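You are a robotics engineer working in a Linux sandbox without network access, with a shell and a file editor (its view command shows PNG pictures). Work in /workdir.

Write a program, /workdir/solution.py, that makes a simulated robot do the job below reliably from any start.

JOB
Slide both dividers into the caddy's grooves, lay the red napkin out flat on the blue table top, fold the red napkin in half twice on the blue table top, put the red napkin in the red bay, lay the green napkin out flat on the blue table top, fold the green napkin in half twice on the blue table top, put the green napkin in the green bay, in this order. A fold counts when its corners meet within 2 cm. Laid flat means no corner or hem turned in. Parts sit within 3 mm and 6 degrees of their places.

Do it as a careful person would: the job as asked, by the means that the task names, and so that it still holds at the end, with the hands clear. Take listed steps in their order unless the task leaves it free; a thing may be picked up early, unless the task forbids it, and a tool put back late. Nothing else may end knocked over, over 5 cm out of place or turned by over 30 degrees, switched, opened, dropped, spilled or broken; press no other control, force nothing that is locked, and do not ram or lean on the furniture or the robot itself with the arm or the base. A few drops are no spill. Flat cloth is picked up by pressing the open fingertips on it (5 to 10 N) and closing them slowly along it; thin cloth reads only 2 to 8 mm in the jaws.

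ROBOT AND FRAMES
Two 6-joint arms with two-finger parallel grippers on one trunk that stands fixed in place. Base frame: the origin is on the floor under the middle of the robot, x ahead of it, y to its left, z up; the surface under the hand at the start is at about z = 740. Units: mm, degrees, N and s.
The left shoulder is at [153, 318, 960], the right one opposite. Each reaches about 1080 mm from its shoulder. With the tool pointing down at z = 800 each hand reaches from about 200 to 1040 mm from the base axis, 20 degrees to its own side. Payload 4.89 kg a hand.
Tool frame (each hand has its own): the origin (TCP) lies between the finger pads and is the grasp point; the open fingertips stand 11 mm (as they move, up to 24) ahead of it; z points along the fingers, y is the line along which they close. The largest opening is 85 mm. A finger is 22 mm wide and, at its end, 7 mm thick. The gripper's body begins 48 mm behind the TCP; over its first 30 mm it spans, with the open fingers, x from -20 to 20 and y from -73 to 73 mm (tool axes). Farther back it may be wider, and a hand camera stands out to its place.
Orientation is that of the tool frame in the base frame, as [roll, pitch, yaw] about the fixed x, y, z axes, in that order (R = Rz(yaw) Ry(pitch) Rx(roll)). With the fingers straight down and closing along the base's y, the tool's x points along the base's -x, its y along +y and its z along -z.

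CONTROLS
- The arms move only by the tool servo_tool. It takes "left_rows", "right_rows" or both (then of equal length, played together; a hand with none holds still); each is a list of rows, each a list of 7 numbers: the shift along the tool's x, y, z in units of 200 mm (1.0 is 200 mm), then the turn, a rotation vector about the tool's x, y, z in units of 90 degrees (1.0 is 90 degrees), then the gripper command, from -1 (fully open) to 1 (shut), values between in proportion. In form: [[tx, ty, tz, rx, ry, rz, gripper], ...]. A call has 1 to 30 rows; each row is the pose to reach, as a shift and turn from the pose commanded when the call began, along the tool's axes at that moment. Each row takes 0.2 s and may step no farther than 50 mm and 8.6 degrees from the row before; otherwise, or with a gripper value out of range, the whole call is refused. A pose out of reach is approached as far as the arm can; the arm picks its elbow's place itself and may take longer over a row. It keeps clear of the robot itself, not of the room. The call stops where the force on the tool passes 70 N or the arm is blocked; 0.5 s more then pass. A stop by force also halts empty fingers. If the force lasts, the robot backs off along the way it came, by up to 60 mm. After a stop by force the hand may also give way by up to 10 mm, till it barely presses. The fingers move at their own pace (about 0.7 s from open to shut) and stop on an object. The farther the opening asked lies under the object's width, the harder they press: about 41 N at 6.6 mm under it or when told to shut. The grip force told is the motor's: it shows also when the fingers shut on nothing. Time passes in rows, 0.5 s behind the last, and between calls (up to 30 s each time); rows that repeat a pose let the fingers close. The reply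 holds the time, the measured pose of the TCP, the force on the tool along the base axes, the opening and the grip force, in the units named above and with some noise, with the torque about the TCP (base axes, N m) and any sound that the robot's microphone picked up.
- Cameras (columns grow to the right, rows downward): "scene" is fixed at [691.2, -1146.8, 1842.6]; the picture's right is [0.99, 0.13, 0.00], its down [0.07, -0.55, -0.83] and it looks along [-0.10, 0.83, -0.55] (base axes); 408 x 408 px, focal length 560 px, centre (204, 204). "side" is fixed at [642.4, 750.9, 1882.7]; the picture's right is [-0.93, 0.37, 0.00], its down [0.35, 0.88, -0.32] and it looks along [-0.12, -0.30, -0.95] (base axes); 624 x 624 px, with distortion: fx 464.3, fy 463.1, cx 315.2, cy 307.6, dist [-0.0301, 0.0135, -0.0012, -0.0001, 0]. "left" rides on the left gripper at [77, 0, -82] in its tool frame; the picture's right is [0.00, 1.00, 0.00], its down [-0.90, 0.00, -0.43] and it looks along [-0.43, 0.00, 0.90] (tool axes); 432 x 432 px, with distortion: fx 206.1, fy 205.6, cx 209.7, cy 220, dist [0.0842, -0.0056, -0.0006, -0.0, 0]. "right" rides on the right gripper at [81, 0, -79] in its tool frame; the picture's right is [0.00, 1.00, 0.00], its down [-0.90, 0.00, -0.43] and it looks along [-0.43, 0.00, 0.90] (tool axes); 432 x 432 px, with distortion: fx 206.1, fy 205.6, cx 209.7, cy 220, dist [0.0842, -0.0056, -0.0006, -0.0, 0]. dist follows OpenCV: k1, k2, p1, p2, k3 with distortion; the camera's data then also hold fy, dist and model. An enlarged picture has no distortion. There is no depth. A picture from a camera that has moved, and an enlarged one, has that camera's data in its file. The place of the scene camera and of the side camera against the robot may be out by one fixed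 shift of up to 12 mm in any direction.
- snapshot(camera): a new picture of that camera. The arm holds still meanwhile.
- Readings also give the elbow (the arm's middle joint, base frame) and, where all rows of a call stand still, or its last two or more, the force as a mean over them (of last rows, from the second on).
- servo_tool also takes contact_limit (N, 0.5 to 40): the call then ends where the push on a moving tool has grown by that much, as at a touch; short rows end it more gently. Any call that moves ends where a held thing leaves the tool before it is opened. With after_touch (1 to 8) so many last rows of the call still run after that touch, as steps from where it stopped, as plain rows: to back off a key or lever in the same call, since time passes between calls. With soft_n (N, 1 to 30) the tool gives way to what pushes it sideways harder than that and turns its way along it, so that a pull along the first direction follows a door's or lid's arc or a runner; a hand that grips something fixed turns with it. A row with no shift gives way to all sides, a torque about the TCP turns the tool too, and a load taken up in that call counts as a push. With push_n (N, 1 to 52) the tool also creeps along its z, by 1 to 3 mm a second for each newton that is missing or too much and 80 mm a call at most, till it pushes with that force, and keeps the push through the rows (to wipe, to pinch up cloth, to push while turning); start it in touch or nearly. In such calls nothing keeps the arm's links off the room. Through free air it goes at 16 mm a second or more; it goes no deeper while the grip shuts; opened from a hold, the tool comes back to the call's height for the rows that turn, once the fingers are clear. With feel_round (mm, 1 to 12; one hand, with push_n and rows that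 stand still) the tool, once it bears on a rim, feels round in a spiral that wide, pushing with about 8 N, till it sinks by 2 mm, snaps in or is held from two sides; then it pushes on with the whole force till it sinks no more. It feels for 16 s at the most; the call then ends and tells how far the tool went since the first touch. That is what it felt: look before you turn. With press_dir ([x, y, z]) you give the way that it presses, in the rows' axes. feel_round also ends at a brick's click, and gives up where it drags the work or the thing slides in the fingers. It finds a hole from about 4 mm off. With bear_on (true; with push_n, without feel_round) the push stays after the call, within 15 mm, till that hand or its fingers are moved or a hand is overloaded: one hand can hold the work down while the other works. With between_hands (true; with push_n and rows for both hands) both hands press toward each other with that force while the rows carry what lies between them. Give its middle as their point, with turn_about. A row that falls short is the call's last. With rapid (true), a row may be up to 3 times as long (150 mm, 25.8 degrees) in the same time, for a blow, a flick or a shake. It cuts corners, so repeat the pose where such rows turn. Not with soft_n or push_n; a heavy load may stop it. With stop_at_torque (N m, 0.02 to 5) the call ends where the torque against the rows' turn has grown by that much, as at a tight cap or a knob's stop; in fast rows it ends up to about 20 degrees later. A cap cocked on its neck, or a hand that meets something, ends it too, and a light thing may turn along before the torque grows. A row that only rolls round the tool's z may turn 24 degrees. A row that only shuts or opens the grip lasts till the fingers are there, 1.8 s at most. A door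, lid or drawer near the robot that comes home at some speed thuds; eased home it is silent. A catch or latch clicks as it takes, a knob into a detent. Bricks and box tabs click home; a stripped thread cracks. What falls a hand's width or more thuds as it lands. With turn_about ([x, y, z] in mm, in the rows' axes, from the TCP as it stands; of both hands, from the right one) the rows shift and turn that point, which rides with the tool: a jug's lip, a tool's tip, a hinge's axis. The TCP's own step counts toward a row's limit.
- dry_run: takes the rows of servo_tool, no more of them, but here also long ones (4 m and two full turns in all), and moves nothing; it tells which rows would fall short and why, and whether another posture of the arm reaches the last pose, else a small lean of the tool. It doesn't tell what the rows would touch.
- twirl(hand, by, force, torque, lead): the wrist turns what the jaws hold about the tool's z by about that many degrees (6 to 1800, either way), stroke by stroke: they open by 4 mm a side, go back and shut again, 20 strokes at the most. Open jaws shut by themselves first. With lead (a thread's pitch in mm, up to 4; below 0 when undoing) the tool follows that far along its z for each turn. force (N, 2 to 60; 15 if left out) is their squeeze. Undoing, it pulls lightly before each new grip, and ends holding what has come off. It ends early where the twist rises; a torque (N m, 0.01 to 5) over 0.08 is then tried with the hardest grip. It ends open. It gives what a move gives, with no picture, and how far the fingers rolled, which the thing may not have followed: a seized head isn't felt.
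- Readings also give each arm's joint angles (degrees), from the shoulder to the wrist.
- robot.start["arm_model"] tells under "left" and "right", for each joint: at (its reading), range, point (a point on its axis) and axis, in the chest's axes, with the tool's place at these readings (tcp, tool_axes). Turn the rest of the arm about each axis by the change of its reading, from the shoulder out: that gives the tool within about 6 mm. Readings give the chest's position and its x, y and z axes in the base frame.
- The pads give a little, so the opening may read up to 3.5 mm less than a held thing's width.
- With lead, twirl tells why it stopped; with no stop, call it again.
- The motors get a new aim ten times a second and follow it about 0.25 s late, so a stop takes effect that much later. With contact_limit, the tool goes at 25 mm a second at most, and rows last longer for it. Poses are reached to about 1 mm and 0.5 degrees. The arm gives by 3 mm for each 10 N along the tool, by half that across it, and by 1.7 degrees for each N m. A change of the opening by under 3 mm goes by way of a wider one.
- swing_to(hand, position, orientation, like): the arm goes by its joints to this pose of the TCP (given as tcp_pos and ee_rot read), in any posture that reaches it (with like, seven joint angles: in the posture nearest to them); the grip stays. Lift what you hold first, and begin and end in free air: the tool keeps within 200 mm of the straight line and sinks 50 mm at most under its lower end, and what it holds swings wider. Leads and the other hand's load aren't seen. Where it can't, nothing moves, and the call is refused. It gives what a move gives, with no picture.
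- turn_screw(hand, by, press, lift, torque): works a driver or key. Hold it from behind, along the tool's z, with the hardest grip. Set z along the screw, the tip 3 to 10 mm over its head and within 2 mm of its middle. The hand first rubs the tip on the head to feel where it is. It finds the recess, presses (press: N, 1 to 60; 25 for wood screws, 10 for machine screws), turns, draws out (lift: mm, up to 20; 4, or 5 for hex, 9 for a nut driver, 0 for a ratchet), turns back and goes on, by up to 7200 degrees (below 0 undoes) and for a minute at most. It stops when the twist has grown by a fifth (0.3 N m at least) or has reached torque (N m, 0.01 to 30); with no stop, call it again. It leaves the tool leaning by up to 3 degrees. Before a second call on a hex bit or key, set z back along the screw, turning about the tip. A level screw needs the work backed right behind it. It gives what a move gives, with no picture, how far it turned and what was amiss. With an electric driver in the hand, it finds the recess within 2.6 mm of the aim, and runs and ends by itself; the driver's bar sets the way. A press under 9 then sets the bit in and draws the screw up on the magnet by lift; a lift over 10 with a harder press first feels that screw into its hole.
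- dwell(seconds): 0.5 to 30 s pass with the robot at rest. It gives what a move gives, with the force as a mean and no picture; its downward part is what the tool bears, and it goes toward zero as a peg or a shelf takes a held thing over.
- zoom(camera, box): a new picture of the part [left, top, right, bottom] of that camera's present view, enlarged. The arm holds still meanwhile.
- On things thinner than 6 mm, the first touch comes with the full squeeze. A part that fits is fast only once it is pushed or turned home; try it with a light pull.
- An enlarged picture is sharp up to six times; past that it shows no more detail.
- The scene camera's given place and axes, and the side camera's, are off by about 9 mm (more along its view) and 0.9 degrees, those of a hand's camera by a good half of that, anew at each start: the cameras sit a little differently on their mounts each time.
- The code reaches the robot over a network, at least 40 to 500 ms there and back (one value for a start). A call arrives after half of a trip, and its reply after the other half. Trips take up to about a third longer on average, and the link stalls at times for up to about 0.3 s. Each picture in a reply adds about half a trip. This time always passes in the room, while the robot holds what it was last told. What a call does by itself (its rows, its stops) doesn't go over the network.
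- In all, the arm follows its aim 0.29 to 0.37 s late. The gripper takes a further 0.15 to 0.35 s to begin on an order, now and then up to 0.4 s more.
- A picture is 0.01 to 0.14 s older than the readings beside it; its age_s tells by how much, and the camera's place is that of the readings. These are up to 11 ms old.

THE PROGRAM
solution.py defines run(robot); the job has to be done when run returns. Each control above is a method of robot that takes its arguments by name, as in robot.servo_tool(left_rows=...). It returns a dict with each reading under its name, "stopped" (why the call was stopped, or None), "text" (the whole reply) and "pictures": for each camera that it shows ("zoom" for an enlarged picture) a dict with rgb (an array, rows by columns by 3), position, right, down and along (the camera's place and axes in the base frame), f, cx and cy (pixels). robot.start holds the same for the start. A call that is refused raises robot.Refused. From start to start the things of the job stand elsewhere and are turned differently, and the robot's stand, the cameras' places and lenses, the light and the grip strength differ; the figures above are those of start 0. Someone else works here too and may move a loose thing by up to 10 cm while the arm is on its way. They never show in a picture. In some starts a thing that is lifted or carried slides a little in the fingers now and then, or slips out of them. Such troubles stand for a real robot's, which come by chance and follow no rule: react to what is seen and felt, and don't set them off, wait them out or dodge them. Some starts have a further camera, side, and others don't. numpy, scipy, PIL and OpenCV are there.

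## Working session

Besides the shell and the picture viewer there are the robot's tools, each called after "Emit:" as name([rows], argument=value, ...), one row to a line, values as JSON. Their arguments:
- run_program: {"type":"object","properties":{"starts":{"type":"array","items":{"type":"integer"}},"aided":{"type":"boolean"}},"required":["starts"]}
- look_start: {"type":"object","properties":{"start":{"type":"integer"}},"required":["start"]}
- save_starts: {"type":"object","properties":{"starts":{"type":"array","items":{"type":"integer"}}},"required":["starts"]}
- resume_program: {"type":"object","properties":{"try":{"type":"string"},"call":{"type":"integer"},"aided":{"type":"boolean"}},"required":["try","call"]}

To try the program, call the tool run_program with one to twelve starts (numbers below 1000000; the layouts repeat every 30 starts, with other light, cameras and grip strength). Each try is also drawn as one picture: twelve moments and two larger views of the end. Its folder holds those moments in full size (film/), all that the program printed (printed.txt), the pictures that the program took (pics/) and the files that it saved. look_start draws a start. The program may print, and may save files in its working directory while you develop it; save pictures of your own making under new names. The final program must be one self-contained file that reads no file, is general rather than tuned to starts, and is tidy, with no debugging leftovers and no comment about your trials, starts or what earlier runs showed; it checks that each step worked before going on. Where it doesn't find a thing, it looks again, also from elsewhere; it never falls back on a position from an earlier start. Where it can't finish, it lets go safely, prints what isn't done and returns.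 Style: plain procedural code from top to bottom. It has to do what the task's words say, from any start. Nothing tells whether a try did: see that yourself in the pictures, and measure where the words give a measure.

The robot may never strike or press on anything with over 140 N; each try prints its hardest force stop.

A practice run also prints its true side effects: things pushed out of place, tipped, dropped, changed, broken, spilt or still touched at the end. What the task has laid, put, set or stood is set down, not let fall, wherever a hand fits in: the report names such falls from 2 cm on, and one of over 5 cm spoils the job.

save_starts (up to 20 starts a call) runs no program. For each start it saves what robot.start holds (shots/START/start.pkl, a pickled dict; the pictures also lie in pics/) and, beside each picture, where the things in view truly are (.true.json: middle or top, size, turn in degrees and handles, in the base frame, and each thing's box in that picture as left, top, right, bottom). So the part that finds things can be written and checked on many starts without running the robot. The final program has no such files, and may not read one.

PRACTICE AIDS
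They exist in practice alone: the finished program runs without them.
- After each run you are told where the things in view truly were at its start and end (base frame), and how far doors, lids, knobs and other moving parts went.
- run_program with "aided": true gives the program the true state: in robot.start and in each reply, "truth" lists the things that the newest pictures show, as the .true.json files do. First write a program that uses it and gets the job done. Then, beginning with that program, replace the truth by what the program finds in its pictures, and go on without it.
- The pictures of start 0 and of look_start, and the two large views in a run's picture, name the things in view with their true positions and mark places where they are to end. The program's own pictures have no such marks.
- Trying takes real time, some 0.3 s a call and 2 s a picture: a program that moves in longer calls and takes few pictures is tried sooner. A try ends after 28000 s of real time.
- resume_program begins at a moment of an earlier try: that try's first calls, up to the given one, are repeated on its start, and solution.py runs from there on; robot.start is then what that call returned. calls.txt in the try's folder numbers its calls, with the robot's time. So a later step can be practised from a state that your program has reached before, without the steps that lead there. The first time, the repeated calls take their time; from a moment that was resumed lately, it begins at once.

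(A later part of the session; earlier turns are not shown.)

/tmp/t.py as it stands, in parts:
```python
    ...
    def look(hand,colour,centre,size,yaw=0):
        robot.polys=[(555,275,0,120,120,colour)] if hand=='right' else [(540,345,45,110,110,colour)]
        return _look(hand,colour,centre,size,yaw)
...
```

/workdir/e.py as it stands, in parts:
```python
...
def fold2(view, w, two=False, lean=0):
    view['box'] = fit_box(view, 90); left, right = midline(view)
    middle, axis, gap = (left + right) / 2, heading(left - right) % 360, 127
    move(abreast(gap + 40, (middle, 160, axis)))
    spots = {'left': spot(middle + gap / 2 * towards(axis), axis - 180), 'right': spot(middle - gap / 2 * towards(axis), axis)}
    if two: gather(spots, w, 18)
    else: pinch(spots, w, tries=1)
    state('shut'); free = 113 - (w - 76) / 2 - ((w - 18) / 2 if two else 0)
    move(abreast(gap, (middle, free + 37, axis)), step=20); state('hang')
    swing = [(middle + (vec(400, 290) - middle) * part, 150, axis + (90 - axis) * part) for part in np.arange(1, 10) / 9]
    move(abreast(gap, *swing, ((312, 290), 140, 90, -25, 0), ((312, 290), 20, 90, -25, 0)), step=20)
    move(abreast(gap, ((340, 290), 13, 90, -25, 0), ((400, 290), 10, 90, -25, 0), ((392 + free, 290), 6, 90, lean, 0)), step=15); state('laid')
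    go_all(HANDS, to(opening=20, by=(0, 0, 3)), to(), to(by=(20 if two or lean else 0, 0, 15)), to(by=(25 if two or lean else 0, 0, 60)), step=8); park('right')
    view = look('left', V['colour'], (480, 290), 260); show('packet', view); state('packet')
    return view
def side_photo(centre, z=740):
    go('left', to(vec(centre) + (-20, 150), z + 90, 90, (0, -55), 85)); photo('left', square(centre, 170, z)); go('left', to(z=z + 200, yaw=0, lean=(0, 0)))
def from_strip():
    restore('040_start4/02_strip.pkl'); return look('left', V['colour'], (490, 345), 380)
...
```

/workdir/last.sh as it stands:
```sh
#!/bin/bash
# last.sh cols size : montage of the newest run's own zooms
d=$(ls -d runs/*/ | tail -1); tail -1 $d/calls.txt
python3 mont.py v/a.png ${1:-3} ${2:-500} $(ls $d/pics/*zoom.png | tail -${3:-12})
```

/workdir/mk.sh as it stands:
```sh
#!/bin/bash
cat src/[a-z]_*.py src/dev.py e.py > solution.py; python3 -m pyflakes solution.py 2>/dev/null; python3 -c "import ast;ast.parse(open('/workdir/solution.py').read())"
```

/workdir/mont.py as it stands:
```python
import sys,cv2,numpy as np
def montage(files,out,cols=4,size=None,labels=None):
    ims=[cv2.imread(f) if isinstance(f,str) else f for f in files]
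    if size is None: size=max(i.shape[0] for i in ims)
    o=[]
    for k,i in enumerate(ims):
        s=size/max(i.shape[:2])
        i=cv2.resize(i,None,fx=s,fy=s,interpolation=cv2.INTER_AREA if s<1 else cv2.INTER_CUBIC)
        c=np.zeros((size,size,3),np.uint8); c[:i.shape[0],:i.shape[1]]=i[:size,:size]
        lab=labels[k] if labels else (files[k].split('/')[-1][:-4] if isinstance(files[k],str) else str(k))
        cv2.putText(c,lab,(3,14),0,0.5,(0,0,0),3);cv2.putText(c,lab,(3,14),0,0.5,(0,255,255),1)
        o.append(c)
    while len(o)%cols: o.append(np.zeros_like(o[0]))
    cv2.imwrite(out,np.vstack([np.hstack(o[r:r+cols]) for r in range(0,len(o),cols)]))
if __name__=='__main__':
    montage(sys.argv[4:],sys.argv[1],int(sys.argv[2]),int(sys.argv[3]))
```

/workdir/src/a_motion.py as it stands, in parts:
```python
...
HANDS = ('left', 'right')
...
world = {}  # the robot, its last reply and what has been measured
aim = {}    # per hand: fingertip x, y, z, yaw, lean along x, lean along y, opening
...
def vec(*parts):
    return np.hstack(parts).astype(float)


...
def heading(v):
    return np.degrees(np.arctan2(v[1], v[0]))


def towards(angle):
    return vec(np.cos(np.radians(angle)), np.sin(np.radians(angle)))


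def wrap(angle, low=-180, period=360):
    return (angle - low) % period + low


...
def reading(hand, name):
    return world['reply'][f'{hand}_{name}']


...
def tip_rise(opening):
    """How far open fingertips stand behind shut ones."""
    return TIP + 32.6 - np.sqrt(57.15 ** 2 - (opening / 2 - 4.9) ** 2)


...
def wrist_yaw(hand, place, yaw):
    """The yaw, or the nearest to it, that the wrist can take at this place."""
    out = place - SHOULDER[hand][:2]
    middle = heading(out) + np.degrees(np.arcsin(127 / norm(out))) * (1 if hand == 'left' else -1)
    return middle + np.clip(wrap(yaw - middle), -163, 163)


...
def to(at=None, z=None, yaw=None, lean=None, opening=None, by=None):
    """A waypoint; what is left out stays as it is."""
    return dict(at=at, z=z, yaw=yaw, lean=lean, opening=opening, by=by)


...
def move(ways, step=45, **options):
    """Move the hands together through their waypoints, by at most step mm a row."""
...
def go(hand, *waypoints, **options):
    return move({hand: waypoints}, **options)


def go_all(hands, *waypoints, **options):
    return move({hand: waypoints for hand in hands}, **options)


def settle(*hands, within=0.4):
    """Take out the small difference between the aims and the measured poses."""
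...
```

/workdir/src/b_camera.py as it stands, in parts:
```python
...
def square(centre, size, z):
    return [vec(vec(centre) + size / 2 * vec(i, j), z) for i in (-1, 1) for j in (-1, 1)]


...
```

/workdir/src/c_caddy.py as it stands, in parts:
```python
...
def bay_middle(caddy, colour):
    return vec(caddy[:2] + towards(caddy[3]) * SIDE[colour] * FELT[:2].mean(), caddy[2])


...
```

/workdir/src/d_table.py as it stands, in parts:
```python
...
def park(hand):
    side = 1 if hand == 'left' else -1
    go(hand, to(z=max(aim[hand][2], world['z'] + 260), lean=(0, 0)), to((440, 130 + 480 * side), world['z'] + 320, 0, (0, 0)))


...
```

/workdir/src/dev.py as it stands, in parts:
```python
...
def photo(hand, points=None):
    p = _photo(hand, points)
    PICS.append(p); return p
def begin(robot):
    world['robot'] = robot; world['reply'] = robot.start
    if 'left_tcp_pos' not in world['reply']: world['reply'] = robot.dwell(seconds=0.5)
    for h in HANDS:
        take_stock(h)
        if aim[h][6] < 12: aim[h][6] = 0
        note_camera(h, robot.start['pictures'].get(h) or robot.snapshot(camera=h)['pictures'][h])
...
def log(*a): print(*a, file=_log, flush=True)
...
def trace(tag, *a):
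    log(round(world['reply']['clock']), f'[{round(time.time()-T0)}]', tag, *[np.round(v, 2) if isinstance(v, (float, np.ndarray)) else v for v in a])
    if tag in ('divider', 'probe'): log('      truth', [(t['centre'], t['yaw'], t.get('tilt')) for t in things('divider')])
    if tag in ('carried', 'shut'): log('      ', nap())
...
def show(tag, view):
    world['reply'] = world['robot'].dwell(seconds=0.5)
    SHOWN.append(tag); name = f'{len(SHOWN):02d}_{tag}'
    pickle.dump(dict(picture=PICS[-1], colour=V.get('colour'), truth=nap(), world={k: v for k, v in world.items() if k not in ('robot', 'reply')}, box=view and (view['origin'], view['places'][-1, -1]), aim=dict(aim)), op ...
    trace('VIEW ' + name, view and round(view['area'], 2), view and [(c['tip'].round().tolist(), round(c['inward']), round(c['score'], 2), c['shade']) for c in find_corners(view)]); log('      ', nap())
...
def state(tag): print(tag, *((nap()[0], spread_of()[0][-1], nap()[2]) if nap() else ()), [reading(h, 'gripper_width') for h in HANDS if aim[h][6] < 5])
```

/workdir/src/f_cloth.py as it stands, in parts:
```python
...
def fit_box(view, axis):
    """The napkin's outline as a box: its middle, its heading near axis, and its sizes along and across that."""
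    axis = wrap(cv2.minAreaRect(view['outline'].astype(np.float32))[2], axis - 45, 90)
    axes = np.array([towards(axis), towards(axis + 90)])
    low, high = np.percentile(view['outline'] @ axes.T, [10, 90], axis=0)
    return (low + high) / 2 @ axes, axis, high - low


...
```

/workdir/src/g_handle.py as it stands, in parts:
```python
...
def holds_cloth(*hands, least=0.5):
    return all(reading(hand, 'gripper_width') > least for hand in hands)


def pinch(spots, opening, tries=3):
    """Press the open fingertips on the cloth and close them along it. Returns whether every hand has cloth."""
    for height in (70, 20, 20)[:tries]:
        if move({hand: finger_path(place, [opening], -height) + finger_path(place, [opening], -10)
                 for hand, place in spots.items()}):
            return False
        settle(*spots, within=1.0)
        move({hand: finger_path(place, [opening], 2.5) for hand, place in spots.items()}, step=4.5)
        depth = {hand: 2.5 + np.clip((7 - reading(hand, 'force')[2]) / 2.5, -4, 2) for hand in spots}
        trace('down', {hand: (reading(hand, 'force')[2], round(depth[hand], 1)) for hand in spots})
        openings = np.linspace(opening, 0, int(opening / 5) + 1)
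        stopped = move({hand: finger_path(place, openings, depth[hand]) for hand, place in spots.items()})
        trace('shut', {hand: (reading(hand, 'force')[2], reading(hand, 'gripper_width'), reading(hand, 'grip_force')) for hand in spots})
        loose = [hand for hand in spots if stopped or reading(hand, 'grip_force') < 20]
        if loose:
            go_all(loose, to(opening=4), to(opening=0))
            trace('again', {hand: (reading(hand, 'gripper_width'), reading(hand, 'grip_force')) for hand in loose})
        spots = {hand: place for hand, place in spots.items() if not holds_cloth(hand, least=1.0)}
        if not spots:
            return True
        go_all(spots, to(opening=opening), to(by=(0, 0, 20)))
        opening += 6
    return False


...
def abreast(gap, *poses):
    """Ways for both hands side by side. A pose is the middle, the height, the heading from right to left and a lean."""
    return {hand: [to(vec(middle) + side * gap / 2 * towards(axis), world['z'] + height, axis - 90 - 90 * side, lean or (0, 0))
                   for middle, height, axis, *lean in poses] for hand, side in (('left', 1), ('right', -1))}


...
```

View /workdir/v/a.png

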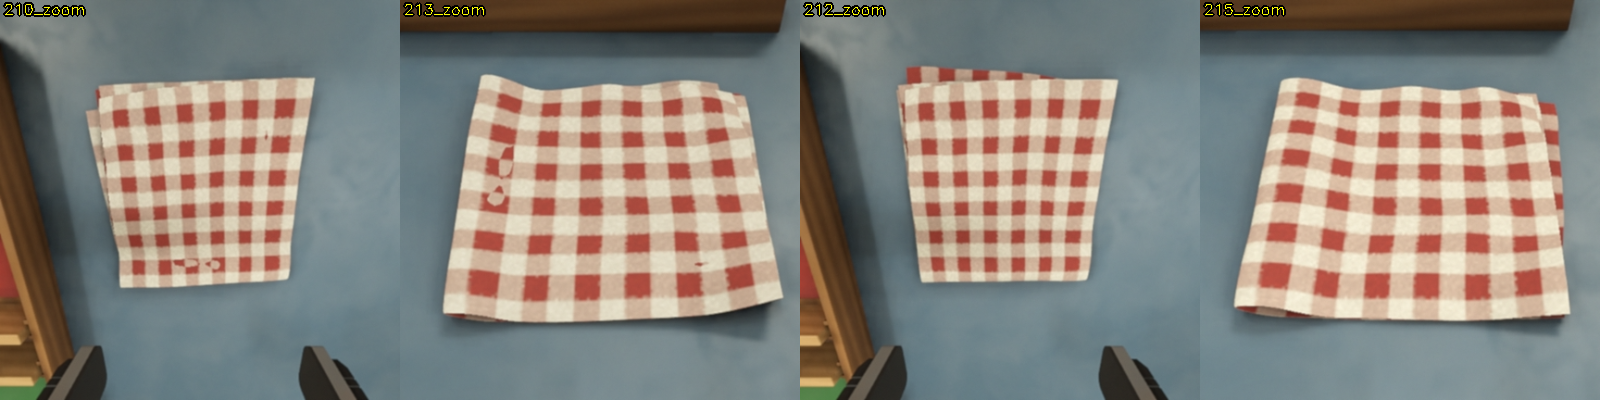

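```bash
cd /workdir; cat >> e_fold.py <<'E'
def regrasp(foot, axis, lean=-25, w=44, gap=127):
    along = towards(axis - 90); s, c = np.sin(np.radians(-lean)), np.cos(np.radians(lean)); L = tuple(lean * along)
    def at(ahead, opening, up=0):  # the outer fingertip lies ahead of the foot, on the table
        shift = opening / 2 * vec(-c, s) + tip_rise(opening) * vec(-s, -c)
        ways = abreast(gap, (foot + (ahead + shift[0]) * along, up + 1.5 + 7 * s + shift[1], axis, *L))
        for way in ways.values(): way[0]['opening'] = opening
        return ways
    def join(*ws): return {h: [p for w_ in ws for p in w_[h]] for h in HANDS}
    move(abreast(gap + 30, (foot + 60 * along, 150, axis, *L)))
    move(join(at(55, w, 30), at(50, w, 3))); settle(*HANDS, within=1.0)
    move(join(at(48, w), at(15, w)), step=6); state('under')
    move(join(*[at(15 - 13 * k / 8, w * (1 - k / 8)) for k in range(1, 9)], at(2, 0), at(2, 0))); state('regrasp')
    log([reading(h, 'grip_force') for h in HANDS])
def into_bay(colour, foot, axis, free, gap=127, lean=-25):
    along = towards(axis - 90)
    move(abreast(gap, (foot - 30 * along, 60, axis, *(-15 * along)), (foot - 80 * along, free + 20, axis), (foot - 90 * along, free + 90, axis)), step=25); state('hang')
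    bay, axis = bay_middle(world['caddy'], colour)[:2], wrap(world['caddy'][3], -90, 180)
    way = [(bay + ahead * towards(axis), height, axis + 90, *(tilt * towards(axis))) for ahead, height, tilt in
           ((-110, free + 90, 0), (-122, free + 30, -10), (-60, free, -20), (-20, 75, lean), (15, 35, lean), (free - 62, 15, lean))]
    move(abreast(gap, way[0]), step=30); move(abreast(gap, *way[1:]), step=15); state('in')
    go_all(HANDS, to(opening=16, by=(0, 0, 2)), to(), to(by=(16, 0, 22)), to(by=(8, 0, 25)), to(by=(0, 0, 80), lean=(0, 0))); park('right')
    show('bay', look('left', colour, bay, 260)); state('bay')
E
sed -i "s/go_all(HANDS, to(opening=20, by=(0, 0, 3)), to(), to(by=(20 if two or lean else 0, 0, 15)), to(by=(25 if two or lean else 0, 0, 60)), step=8)/go_all(HANDS, to(opening=20, by=(0, 0, 3)), to(), to(by=(0, 0, 25), lean=(0, 0)), to(by=(15, 0, 50)), step=8)/; s/((392 + free, 290), 6, 90, lean, 0))/((372 + free, 290), 8, 90, 0, 0), ((392 + free, 290), 5, 90, lean, 0))/" e_fold.py
(cat e_fold.py; cat <<'E'
def run(robot):
    begin(robot); w = 85; free = 113 - (w - 76) / 2
    view = fold2(from_strip(), w, lean=22); side_photo(view['middle'])
    foot = vec(392 + free, 290)
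    regrasp(foot, 90); into_bay('red', foot, 90, free)
E
) > e.py; ./mk.sh
```

```text
(no output)
```

Emit:
resume_program(try="040_start4", call=152, aided=true)

```text
start 4: the program ran to its end; ended at 425 s after 35 calls; force stops 0; side effects: none; picture: runs/044_start4/film.png
truly, at the start (base frame, mm): divider middle [560.0, 312.0, 766.0], turned -92.0 degrees; divider middle [656.0, 281.0, 766.0], turned -73.0 degrees; red napkin middle [475.0, 701.0, 759.0], its own corners [[462.0, 781.0, 741.0], [390.0, 681.0, 764.0], [434.0, 593.0, 741.0], [567.0, 773.0, 741.0]], 31% lying open; blue table top top [608.0, 380.0, 740.0], turned -90.0 degrees; red bay top [463.0, 45.0, 746.0], turned -90.0 degrees; green napkin middle [695.0, 690.0, 757.0], its own corners [[692.0, 796.0, 759.0], [682.0, 703.0, 741.0], [690.0, 562.0, 741.0], [730.0, 737.0, 741.0]], 25% lying open; green bay top [715.0, 45.0, 746.0], turned -90.0 degrees; table caddy middle [589.0, 45.0, 762.0], turned -90.0 degrees; light switch rocker middle [884.0, -200.0, 1143.0], turned to 7.0 degrees (shut -7.0, open 7.0)
truly, at the end (base frame, mm): divider middle [584.0, 44.0, 772.0], turned -90.0 degrees; divider middle [628.0, 44.0, 772.0], turned -90.0 degrees; red napkin middle [467.0, 64.0, 755.0], its own corners [[392.0, -11.0, 747.0], [414.0, -11.0, 747.0], [403.0, 56.0, 747.0], [408.0, 83.0, 763.0]], 27% lying open; blue table top top [608.0, 380.0, 740.0], turned -90.0 degrees; red bay top [481.0, 45.0, 746.0], turned -90.0 degrees; green napkin middle [695.0, 690.0, 757.0], its own corners [[692.0, 796.0, 759.0], [682.0, 703.0, 741.0], [690.0, 562.0, 741.0], [730.0, 737.0, 741.0]], 25% lying open; green bay top [733.0, 44.0, 746.0], turned -90.0 degrees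; table caddy middle [607.0, 44.0, 762.0], turned -90.0 degrees
truly, parts that move: light switch rocker turns from -7 (shut) to 7 (open) degrees: 7 at the start, 7 to 7 on the way, 7 at the end
shut [[555, 231, 741], [554, 458, 746], [550, 466, 744], [558, 232, 741]] 235.0 771.0 [3.0, 11.5]
hang [[540, 351, 765], [552, 362, 777], [528, 366, 745], [510, 333, 741]] 62.0 913.0 [3.0, 11.5]
laid [[399, 219, 741], [436, 247, 741], [509, 280, 742], [453, 316, 740]] 126.0 776.0 [3.0, 2.4]
packet [[395, 218, 741], [436, 246, 740], [508, 282, 741], [451, 316, 741]] 130.0 784.0 []
under [[386, 220, 741], [434, 246, 741], [507, 282, 741], [450, 316, 741]] 136.0 784.0 []
regrasp [[384, 232, 741], [437, 245, 741], [508, 287, 741], [449, 315, 741]] 136.0 779.0 [5.1, 10.5]
hang [[409, 237, 816], [408, 237, 836], [431, 303, 781], [415, 320, 794]] 93.0 972.0 [2.6, 10.5]
in [[388, -10, 747], [409, -11, 747], [398, 56, 747], [402, 83, 764]] 96.0 792.0 [2.6, 10.1]
bay [[392, -11, 747], [414, -11, 747], [403, 56, 747], [408, 83, 763]] 97.0 792.0 []
```

```bash
cd /workdir; ./last.sh 3 432 3; grep "STOP\|shut\|again\|^\[" $(ls -d runs/*/ | tail -1)/log.txt | cut -c1-250
```

```text
187 424.6 s dwell
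351 [73] shut {'left': (2.7, 3.6, 8.2), 'right': (5.1, 11.5, 20.2)}
353 [80] again {'left': (3.0, 20.8)}
[14.0, 19.5]
```

View /workdir/v/a.png

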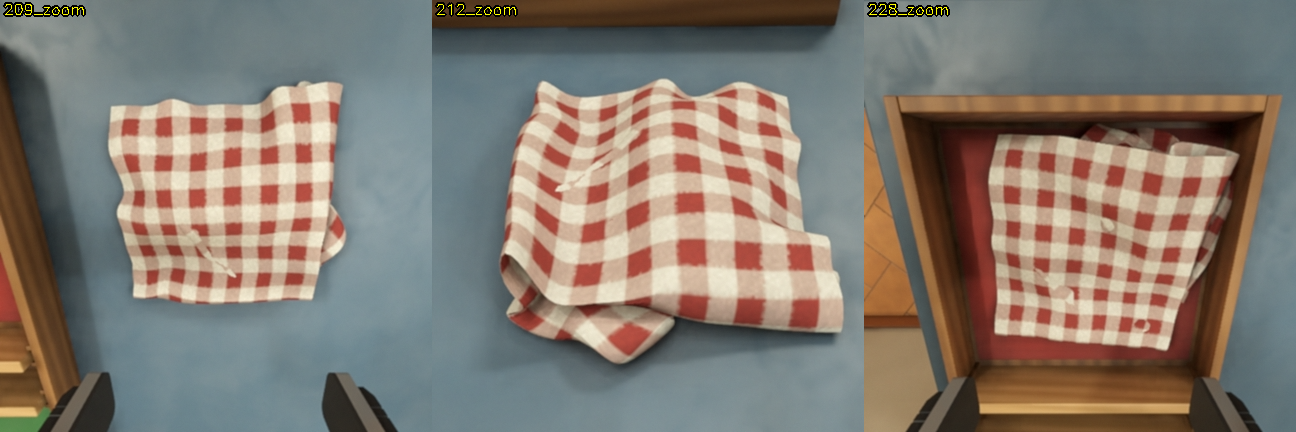

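```bash
cd /workdir; for s in 034_start0 034_start2 034_start3 034_start4 034_start8 034_start9 034_start10 040_start4; do echo "== $s"; awk '/fold 1 at/{f=1; n=0} f{print; n++} n>8{exit}' runs/$s/log.txt | grep -v "down" | sed 's/\.0\b//g; s/^[0-9]* \[[0-9]*\] //' | head -6 | tr '\n' ' ' | sed 's/  */ /g' | cut -c1-420; echo; done
```

```text
== 034_start0
fold 1 at [565.8 473.3] [591.6 197.2] shut {'left': (5.1, 1.4, 41.1), 'right': (8.1, 2.3, 40)} ([[737, 204, 741], [671, 462, 741], [431, 473, 741], [472, 172, 748]], 0.87, 757) carried {'left': ([595, 484, 898], 1.4), 'right': ([595, 206, 898], 2.3)} ([[603, 203, 751], [592, 479, 780], [597, 493, 763], [575, 199, 777]], 0.09, 911) carried {'left': ([415, 484, 745], 1.4), 'right': ([415, 206, 745], 2.3)} 

== 034_start2
fold 1 at [569. 494.1] [567.1 219.1] shut {'left': (4.9, 2, 25), 'right': (7.4, 2.1, 24.8)} ([[703, 200, 741], [704, 505, 741], [436, 511, 741], [454, 232, 761]], 0.87, 764) carried {'left': ([595, 483, 898], 2), 'right': ([595, 207, 898], 2.1)} ([[608, 191, 761], [610, 493, 761], [608, 490, 762], [572, 220, 774]], 0.08, 911) carried {'left': ([415, 483, 745], 2), 'right': ([415, 207, 745], 2.1)} 

== 034_start3
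fold 1 at [574.4 494.8] [564.2 224.1] shut {'left': (7.2, 1.8, 20.1), 'right': (6.9, 5, 1.5)} ([[698, 210, 748], [709, 507, 746], [442, 523, 744], [457, 246, 752]], 0.87, 761) again {'right': (1.7, 19.9)} carried {'left': ([595, 480, 898], 1.8), 'right': ([595, 210, 898], 1.7)} ([[598, 197, 767], [600, 496, 761], [574, 498, 761], [574, 226, 780]], 0.1, 912) 

== 034_start4
fold 1 at [568.7 489.7] [565.3 215.7] shut {'left': (6.5, 1.9, 20.7), 'right': (7.5, 2, 21.1)} ([[695, 213, 741], [703, 499, 745], [436, 507, 741], [453, 232, 760]], 0.87, 760) carried {'left': ([595, 482, 898], 1.9), 'right': ([595, 208, 898], 2)} ([[596, 205, 767], [603, 489, 760], [605, 493, 762], [575, 222, 772]], 0.1, 911) carried {'left': ([415, 482, 745], 1.9), 'right': ([415, 208, 745], 2)} 

== 034_start8
fold 1 at [570.4 493.1] [573.8 215. ] shut {'left': (4.1, 2, 41.4), 'right': (8.1, 1.8, 41.9)} ([[714, 201, 741], [704, 501, 743], [435, 506, 741], [461, 223, 761]], 0.9, 761) carried {'left': ([595, 484, 898], 2), 'right': ([595, 206, 898], 1.8)} ([[611, 191, 760], [610, 490, 762], [603, 497, 761], [578, 216, 770]], 0.09, 912) carried {'left': ([415, 484, 745], 2), 'right': ([415, 206, 745], 1.8)} 

== 034_start9
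fold 1 at [565.1 486.2] [553. 229.2] shut {'left': (7.1, 2, 21.9), 'right': (7, 2.2, 21.9)} ([[689, 215, 741], [701, 499, 741], [432, 505, 741], [478, 238, 740]], 0.79, 764) carried {'left': ([595, 474, 898], 2), 'right': ([595, 216, 898], 1.3)} ([[599, 208, 741], [607, 501, 765], [591, 482, 759], [590, 200, 805]], 0.13, 912) carried {'left': ([415, 474, 745], 2), 'right': ([415, 216, 745], 1.3)} 

== 034_start10
fold 1 at [574.7 499.6] [564. 221.3] shut {'left': (6, 1.9, 38.5), 'right': (6.9, 2.9, 17.6)} ([[701, 214, 749], [693, 495, 741], [440, 516, 741], [446, 229, 753]], 0.89, 755) again {'right': (1.6, 37.4)} carried {'left': ([595, 484, 898], 1.9), 'right': ([595, 206, 898], 1.6)} ([[591, 198, 764], [584, 485, 769], [591, 493, 761], [569, 210, 777]], 0.12, 911) 

== 040_start4
fold 1 at [568.6 490. ] [566.8 216. ] shut {'left': (1.6, 2.3, 7.7), 'right': (6.5, 2.7, 6.5)} ([[701, 206, 741], [702, 503, 745], [434, 505, 741], [435, 205, 741]], 0.89, 756) again {'left': (2.1, 20.9), 'right': (1.9, 20.6)} carried {'left': ([595, 482, 898], 2.1), 'right': ([595, 208, 898], 1.9)} ([[602, 201, 764], [606, 492, 762], [604, 491, 763], [578, 205, 759]], 0.09, 913) 
```

```bash
cd /workdir; python3 - <<'E'
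s=open('/workdir/src/g_handle.py').read()
old=s[s.index("        loose = [hand for hand in spots if stopped"):s.index("        spots = {hand: place for hand, place in spots.items() if not holds_cloth")]
new='''        for shift in (0, 4, -4, 6):
            loose = [hand for hand in spots if stopped or reading(hand, 'grip_force') < 15 or holds_cloth(hand, least=4.5)]
            if not loose:
                break
            stopped = move({hand: regrip(hand, shift) for hand in loose})
            trace('again', {hand: (reading(hand, 'gripper_width'), reading(hand, 'grip_force')) for hand in loose})
'''
s=s.replace(old,new)
s=s.replace('''def pinch(''','''def regrip(hand, shift):
    """Waypoints that ease the grip and shut it again. A ridge that props the jaws apart is tipped over on the way."""
    if not holds_cloth(hand, least=4.5):
        return [to(opening=4), to(opening=0), to()]
    aside = shift * towards(aim[hand][3] + 90)
    return [to(by=(0, 0, 3)), to(opening=15), to(by=vec(aside, 0)), to(opening=0), to(), to(by=vec(-aside, -3))]


def pinch(''')
open('/workdir/src/g_handle.py','w').write(s)
E
cat >> e_fold.py <<'E'
def wedge(hand, foot, along, lean=-25, w=44):
    s, c = np.sin(np.radians(-lean)), np.cos(np.radians(lean)); yaw = wrist_yaw(hand, foot, heading(along) - 90)
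    def at(ahead, opening, up=0):
        shift = opening / 2 * vec(-c, s) + tip_rise(opening) * vec(-s, -c)
        return to(foot + (ahead + shift[0]) * along, world['z'] + up + 1.5 + 7 * s + shift[1], yaw, lean * along, opening)
    go(hand, at(55, w, 100), at(55, w, 30), at(50, w, 3)); settle(hand, within=1.0)
    go(hand, at(48, w), at(15, w), step=6); state('under')
    go(hand, *[at(15 - 13 * k / 8, w * (1 - k / 8)) for k in range(1, 9)], at(2, 0), at(2, 0)); state('regrasp')
def corner_stow(colour, view):
    middle, axis, sizes = fit_box(view, 0); z = world['z']
    tip = middle + sizes[0] / 2 * towards(axis) + sizes[1] / 2 * towards(axis + 90); u = towards(axis + 45)
    foot = tip - 36 * u; wedge('left', foot, u)
    go('left', to(foot - 30 * u, z + 70, lean=-10 * u), to(foot - 110 * u, z + 180, lean=(0, 0)), to(foot - 130 * u, z + 260), step=25); state('hang')
    go('right', to((650, 40), z + 180, -60, (-20, 35))); photo('right', square(foot - 130 * u, 200, z + 60) + square(foot - 130 * u, 200, z + 260)); park('right')
    bay = bay_middle(world['caddy'], colour)[:2]; u = towards(wrap(world['caddy'][3], -90, 180) + 45)
    go('left', to(bay - 115 * u, z + 260, heading(u) - 90), step=30)
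    go('left', *[to(bay + a * u, z + h) for a, h in ((-110, 205), (-70, 175), (-10, 120), (45, 60), (80, 16))], step=15); state('in')
    go('left', to(opening=16, by=(0, 0, 2)), to(), to(by=vec(5 * u, 25)), to(by=(0, 0, 90)))
    show('bay', look('left', colour, bay, 260)); state('bay')
E
(cat e_fold.py; cat <<'E'
def run(robot):
    begin(robot); w = 58; free = 113 - (w - 76) / 2
    view = fold2(from_strip(), w, lean=22); side_photo(view['middle'])
    corner_stow('red', view)
E
) > e.py; ./mk.sh
```

```text
(no output)
```

Emit:
resume_program(try="040_start4", call=152, aided=true)

```text
start 4: the program ran to its end; ended at 429 s after 40 calls; force stops 0; side effects: none; picture: runs/045_start4/film.png
truly, at the start (base frame, mm): divider middle [560.0, 312.0, 766.0], turned -92.0 degrees; divider middle [656.0, 281.0, 766.0], turned -73.0 degrees; red napkin middle [475.0, 701.0, 759.0], its own corners [[462.0, 781.0, 741.0], [390.0, 681.0, 764.0], [434.0, 593.0, 741.0], [567.0, 773.0, 741.0]], 31% lying open; blue table top top [608.0, 380.0, 740.0], turned -90.0 degrees; red bay top [463.0, 45.0, 746.0], turned -90.0 degrees; green napkin middle [695.0, 690.0, 757.0], its own corners [[692.0, 796.0, 759.0], [682.0, 703.0, 741.0], [690.0, 562.0, 741.0], [730.0, 737.0, 741.0]], 25% lying open; green bay top [715.0, 45.0, 746.0], turned -90.0 degrees; table caddy middle [589.0, 45.0, 762.0], turned -90.0 degrees; light switch rocker middle [884.0, -200.0, 1143.0], turned to 7.0 degrees (shut -7.0, open 7.0)
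truly, at the end (base frame, mm): divider middle [567.0, 44.0, 772.0], turned -90.0 degrees; divider middle [611.0, 44.0, 772.0], turned -90.0 degrees; red napkin middle [484.0, 37.0, 754.0], its own corners [[434.0, -29.0, 751.0], [444.0, -42.0, 748.0], [425.0, -12.0, 746.0], [397.0, -18.0, 750.0]], 26% lying open; blue table top top [608.0, 380.0, 740.0], turned -90.0 degrees; red bay top [463.0, 45.0, 746.0], turned -90.0 degrees; green napkin middle [695.0, 690.0, 757.0], its own corners [[692.0, 796.0, 759.0], [682.0, 703.0, 741.0], [690.0, 562.0, 741.0], [730.0, 737.0, 741.0]], 25% lying open; green bay top [715.0, 45.0, 746.0], turned -90.0 degrees; table caddy middle [589.0, 45.0, 762.0], turned -90.0 degrees
truly, parts that move: light switch rocker turns from -7 (shut) to 7 (open) degrees: 7 at the start, 7 to 7 on the way, 7 at the end
shut [[541, 216, 741], [545, 469, 745], [538, 480, 744], [545, 217, 741]] 264.0 770.0 [2.8, 12.2]
hang [[527, 350, 766], [547, 356, 777], [502, 370, 745], [489, 360, 741]] 68.0 927.0 [2.8, 12.2]
laid [[385, 238, 741], [403, 211, 741], [353, 278, 741], [352, 289, 741]] 93.0 773.0 [2.8, 3.2]
packet [[381, 238, 741], [399, 211, 741], [349, 278, 741], [348, 288, 741]] 92.0 765.0 []
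under [[381, 238, 741], [399, 211, 741], [349, 278, 741], [348, 288, 741]] 92.0 765.0 []
regrasp [[388, 240, 741], [404, 212, 741], [354, 279, 741], [353, 289, 741]] 92.0 767.0 [4.0]
hang [[408, 240, 828], [447, 235, 815], [432, 271, 805], [417, 278, 808]] 53.0 1017.0 [3.3]
in [[435, -28, 752], [444, -42, 748], [425, -12, 746], [398, -18, 751]] 52.0 779.0 [3.3]
bay [[434, -29, 751], [444, -42, 748], [425, -12, 746], [397, -18, 750]] 53.0 778.0 []
```

```bash
cd /workdir; ./last.sh 4 400 4; grep "STOP\|shut\|again\|^\[" $(ls -d runs/*/ | tail -1)/log.txt | cut -c1-250
```

```text
192 429.0 s dwell
348 [56] shut {'left': (0.7, 2.8, 21.0), 'right': (8.5, 12.2, 20.7)}
351 [68] again {'right': (12.2, 18.7)}
353 [80] again {'right': (12.2, 19.6)}
357 [95] again {'right': (12.2, 20.1)}
360 [110] again {'right': (12.2, 20.4)}
```

View /workdir/v/a.png

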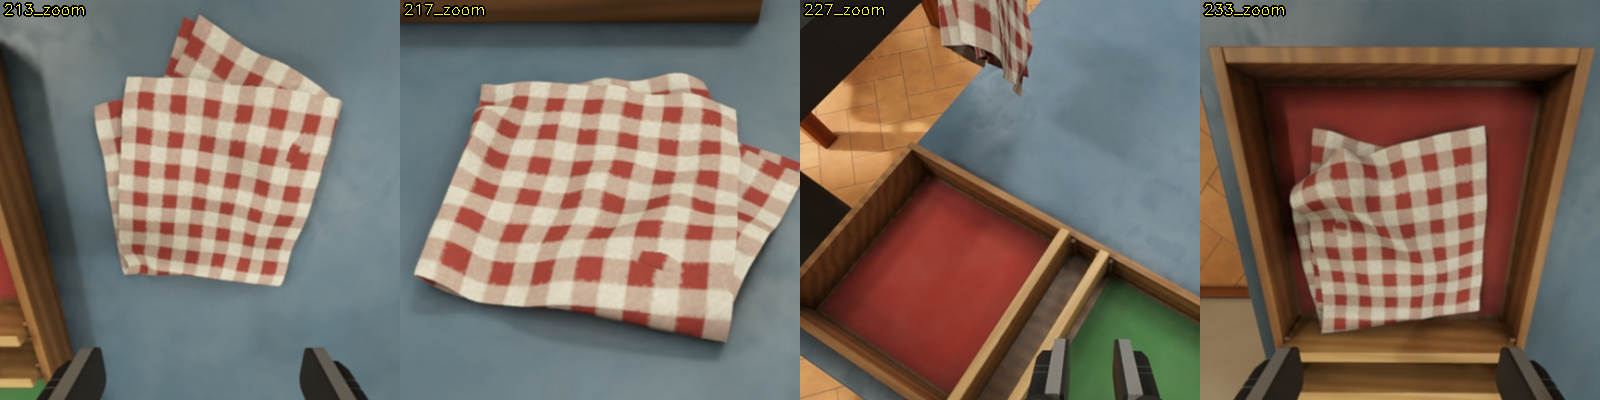

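```bash
cd /workdir; ls; wc -l src/*.py; cat src/a_motion.py src/b_camera.py
```

```text
dv.py
e.py
e034.py
e_fold.py
kin.py
last.sh
lib0.py
lib1.py
mk.sh
mock.py
mont.py
off.py
per0.py
pics
runs
shots
solution.py
src
src_033
start0
t1.py
tab.py
v
views.py
  172 src/a_motion.py
   80 src/b_camera.py
  143 src/c_caddy.py
   56 src/d_table.py
   54 src/dev.py
  209 src/e_divider.py
   96 src/f_cloth.py
   85 src/g_handle.py
  127 src/h_napkin.py
 1022 total
import cv2
import numpy as np
from scipy import ndimage, optimize
from scipy.spatial.transform import Rotation

HANDS = ('left', 'right')
SHOULDER = {'left': np.array([60.0, 420.0, 960.0]), 'right': np.array([60.0, -420.0, 960.0])}
TIP = 24.0  # the shut fingertips stand this far ahead of the TCP

world = {}  # the robot, its last reply and what has been measured
aim = {}    # per hand: fingertip x, y, z, yaw, lean along x, lean along y, opening
told = {}   # per hand: the tool pose last commanded


# ---------------------------------------------------------------- geometry

def vec(*parts):
    return np.hstack(parts).astype(float)


def norm(v):
    return np.linalg.norm(v, axis=-1)


def unit(v):
    return np.asarray(v, float) / norm(v)


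def cross(a, b):
    return a[..., 0] * b[..., 1] - a[..., 1] * b[..., 0]


def heading(v):
    return np.degrees(np.arctan2(v[1], v[0]))


def towards(angle):
    return vec(np.cos(np.radians(angle)), np.sin(np.radians(angle)))


def wrap(angle, low=-180, period=360):
    return (angle - low) % period + low


# ---------------------------------------------------------------- moving

def reading(hand, name):
    return world['reply'][f'{hand}_{name}']


def measured_pose(hand):
    turn = Rotation.from_euler('xyz', reading(hand, 'ee_rot'), degrees=True)
    return vec(reading(hand, 'tcp_pos')), turn.as_matrix()


def tip_rise(opening):
    """How far open fingertips stand behind shut ones."""
    return TIP + 32.6 - np.sqrt(57.15 ** 2 - (opening / 2 - 4.9) ** 2)


def leaning(lean):
    return Rotation.from_rotvec([lean[1], -lean[0], 0], degrees=True)


def tool_pose(hand, goal):
    """The TCP pose for an aim. The hand leans outward where it would not reach upright."""
    out = goal[:2] - SHOULDER[hand][:2]
    tilts = np.radians(np.arange(0, 35, 0.25))
    ahead = np.sqrt(out @ out - 127 ** 2) - 266 * np.sin(tilts) - 100 * np.cos(tilts)
    above = goal[2] + 266 * np.cos(tilts) - 100 * np.sin(tilts) - SHOULDER[hand][2]
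    need = np.degrees(tilts[np.argmax(vec(np.hypot(ahead, above)[:-1], 0) < 820)])
    lean = goal[4:6] + (unit(out) * max(0, need - goal[4:6] @ unit(out)) if need else 0)
    axes = (leaning(lean) * Rotation.from_euler('z', goal[3], degrees=True)).as_matrix() * [-1, 1, -1]
    return goal[:3] - axes[:, 2] * TIP, axes


def wrist_yaw(hand, place, yaw):
    """The yaw, or the nearest to it, that the wrist can take at this place."""
    out = place - SHOULDER[hand][:2]
    middle = heading(out) + np.degrees(np.arcsin(127 / norm(out))) * (1 if hand == 'left' else -1)
    return middle + np.clip(wrap(yaw - middle), -163, 163)


def take_stock(hand):
    """Make the aim what the arm really does."""
    told[hand] = place, axes = measured_pose(hand)
    fingers = axes[:, 2]
    lean = fingers[:2] / max(norm(fingers[:2]), 1e-9) * np.degrees(np.arccos(min(1, -fingers[2])))
    upright = leaning(lean).inv().apply(axes[:, 1])
    joints = reading(hand, 'joint angles')
    wound = (joints[6] - joints[0]) * (1 if hand == 'left' else -1)
    opening = aim[hand][6] if hand in aim else min(85, reading(hand, 'gripper_width'))
    aim[hand] = vec(place + fingers * TIP, wrap(heading(upright) - 90, wound - 180), lean, opening)


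def play(paths, **options):
    """Run the hands through lists of aims. Returns why they ended early, or None."""
    for first in range(0, len(next(iter(paths.values()))), 30):
        rows = {}
        for hand, path in paths.items():
            start, start_axes = told[hand]
            rows[hand + '_rows'] = []
            for aim[hand] in path[first:first + 30]:
                told[hand] = place, axes = tool_pose(hand, aim[hand])
                turn = Rotation.from_matrix(start_axes.T @ axes).as_rotvec(degrees=True)
                grip = np.clip(1 - 2 * aim[hand][6] / 85, -1, 1)
                rows[hand + '_rows'].append(vec(start_axes.T @ (place - start) / 200, turn / 90, grip).tolist())
        world['reply'] = world['robot'].servo_tool(**rows, **options)
        short = 'out of reach' in world['reply']['text']
        if world['reply']['stopped'] or short:
            for hand in paths:
                take_stock(hand)
            return world['reply']['stopped'] or 'out of reach'
    return None


def to(at=None, z=None, yaw=None, lean=None, opening=None, by=None):
    """A waypoint; what is left out stays as it is."""
    return dict(at=at, z=z, yaw=yaw, lean=lean, opening=opening, by=by)


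def reached(start, waypoint):
    goal = start.copy()
    for key, part in (('at', slice(0, 2)), ('z', 2), ('yaw', 3), ('lean', slice(4, 6)), ('opening', 6)):
        if waypoint[key] is not None:
            goal[part] = waypoint[key]
    if waypoint['by'] is not None:
        goal[:3] += waypoint['by']
    return goal


def rows_allowed(hand, path):
    poses = [tool_pose(hand, goal) for goal in path]
    return all(norm(a[0] - b[0]) < 47 and Rotation.from_matrix(a[1].T @ b[1]).magnitude() < np.radians(7.8)
               for a, b in zip(poses, poses[1:]))


def move(ways, step=45, **options):
    """Move the hands together through their waypoints, by at most step mm a row."""
    paths = {hand: [aim[hand]] for hand in ways}
    for k in range(max(map(len, ways.values()))):
        legs = {hand: (paths[hand][-1], reached(paths[hand][-1], way[k] if k < len(way) else to()))
                for hand, way in ways.items()}
        count = max(1, *(int(np.ceil(norm(b[:3] - a[:3]) / step - 1e-6)) for a, b in legs.values()))
        while not all(rows_allowed(hand, np.linspace(a, b, count + 1)) for hand, (a, b) in legs.items()):
            count += 1
        for hand, (a, b) in legs.items():
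            paths[hand] += list(np.linspace(a, b, count + 1)[1:])
    return play({hand: path[1:] for hand, path in paths.items()}, **options)


def go(hand, *waypoints, **options):
    return move({hand: waypoints}, **options)


def go_all(hands, *waypoints, **options):
    return move({hand: waypoints for hand in hands}, **options)


def settle(*hands, within=0.4):
    """Take out the small difference between the aims and the measured poses."""
    goals = {hand: [aim[hand]] for hand in hands}
    for _ in range(4):
        for hand in hands:
            take_stock(hand)
        errors = [norm(aim[hand][:3] - goals[hand][0][:3]) for hand in hands]
        if max(errors) < within:
            aim.update({hand: goals[hand][0] for hand in hands})
            return
        play(goals)


# ---------------------------------------------------------------- cameras

def project(picture, points):
    local = (np.asarray(points, float) - picture['position']) @ picture['axes']
    return local[..., :2] / np.maximum(local[..., 2:], 1e-3) * picture['f'] + picture['centre']


def corrected(picture, error):
    """The picture with its camera shifted and turned by the error of the mount."""
    return dict(picture, position=picture['position'] + picture['axes'] @ error[:3],
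                axes=picture['axes'] @ Rotation.from_rotvec(error[3:], degrees=True).as_matrix())


def camera_data(shot):
    return dict(rgb=np.ascontiguousarray(shot['rgb']), position=vec(shot['position']), f=shot['f'],
                axes=np.array([shot['right'], shot['down'], shot['along']], float).T, centre=vec(shot['cx'], shot['cy']) - 0.5)


def note_camera(hand, shot):
    """Keep the hand camera's data in the tool's frame."""
    place, axes = measured_pose(hand)
    camera = camera_data(shot)
    world['camera', hand] = dict(camera, position=axes.T @ (camera['position'] - place), axes=axes.T @ camera['axes'])
    world['error', hand] = np.zeros(6)


def photo(hand, points=None):
    """An enlarged picture of the hand camera that takes in these points, or else its whole view."""
    camera = world['camera', hand]
    width = len(camera['rgb'])
    box = [0, 0, width, width]
    place, axes = measured_pose(hand)
    if points is not None:
        pixels = np.clip(project(camera, (np.asarray(points) - place) @ axes), 0, width)
        half = np.clip(np.ptp(pixels, axis=0).max() / 2 + 4, 30, width / 2)
        middle = np.clip((pixels.min(0) + pixels.max(0)) / 2, half, width - half)
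        box = [int(v) for v in vec(middle - half, middle + half)]
    shot = world['robot'].zoom(camera=hand, box=box)['pictures']['zoom']
    picture = corrected(camera_data(shot), world['error', hand])
    picture['fingers'] = project(picture, place + axes @ vec(15, 0, TIP - tip_rise(aim[hand][6])))[1]
    return picture


def square(centre, size, z):
    return [vec(vec(centre) + size / 2 * vec(i, j), z) for i in (-1, 1) for j in (-1, 1)]


def on_plane(picture, pixels, z):
    """Where the rays through these pixels meet the level plane at height z."""
    flat = (np.asarray(pixels, float) - picture['centre']) / picture['f']
    rays = flat @ picture['axes'][:, :2].T + picture['axes'][:, 2]
    return picture['position'][:2] + rays[..., :2] * (z - picture['position'][2]) / rays[..., 2:]


def top_view(picture, low, high, z, step=1.0):
    """The picture redrawn from straight above on the plane at height z; rows run along x."""
    x, y = np.meshgrid(np.arange(low[0], high[0], step), np.arange(low[1], high[1], step), indexing='ij')
    pixels = project(picture, np.stack([x, y, np.full(x.shape, z)], -1)).astype(np.float32)
    rgb = cv2.remap(picture['rgb'].astype(np.float32), pixels[..., 0], pixels[..., 1], cv2.INTER_LINEAR,
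                    borderMode=cv2.BORDER_REPLICATE)
    seen = ((pixels >= 0) & (pixels <= len(picture['rgb']) - 1)).all(-1)
    return dict(rgb=rgb, seen=seen, origin=vec(low), step=step, places=np.stack([x, y], -1), pixels=pixels)


def sample(view, layer, points):
    index = (np.asarray(points) - view['origin']) / view['step']
    return ndimage.map_coordinates(layer, [index[..., 0], index[..., 1]], order=1, mode='nearest')


def largest(mask):
    labels, count = ndimage.label(mask)
    return labels == 1 + np.argmax(np.bincount(labels.ravel(), minlength=2)[1:]) if count else mask


def outline(mask):
    """The outer border of a mask as (column, row) pairs."""
    borders = cv2.findContours(mask.astype(np.uint8), cv2.RETR_EXTERNAL, cv2.CHAIN_APPROX_NONE)[0]
    return max(borders, key=len)[:, 0].astype(float)
```

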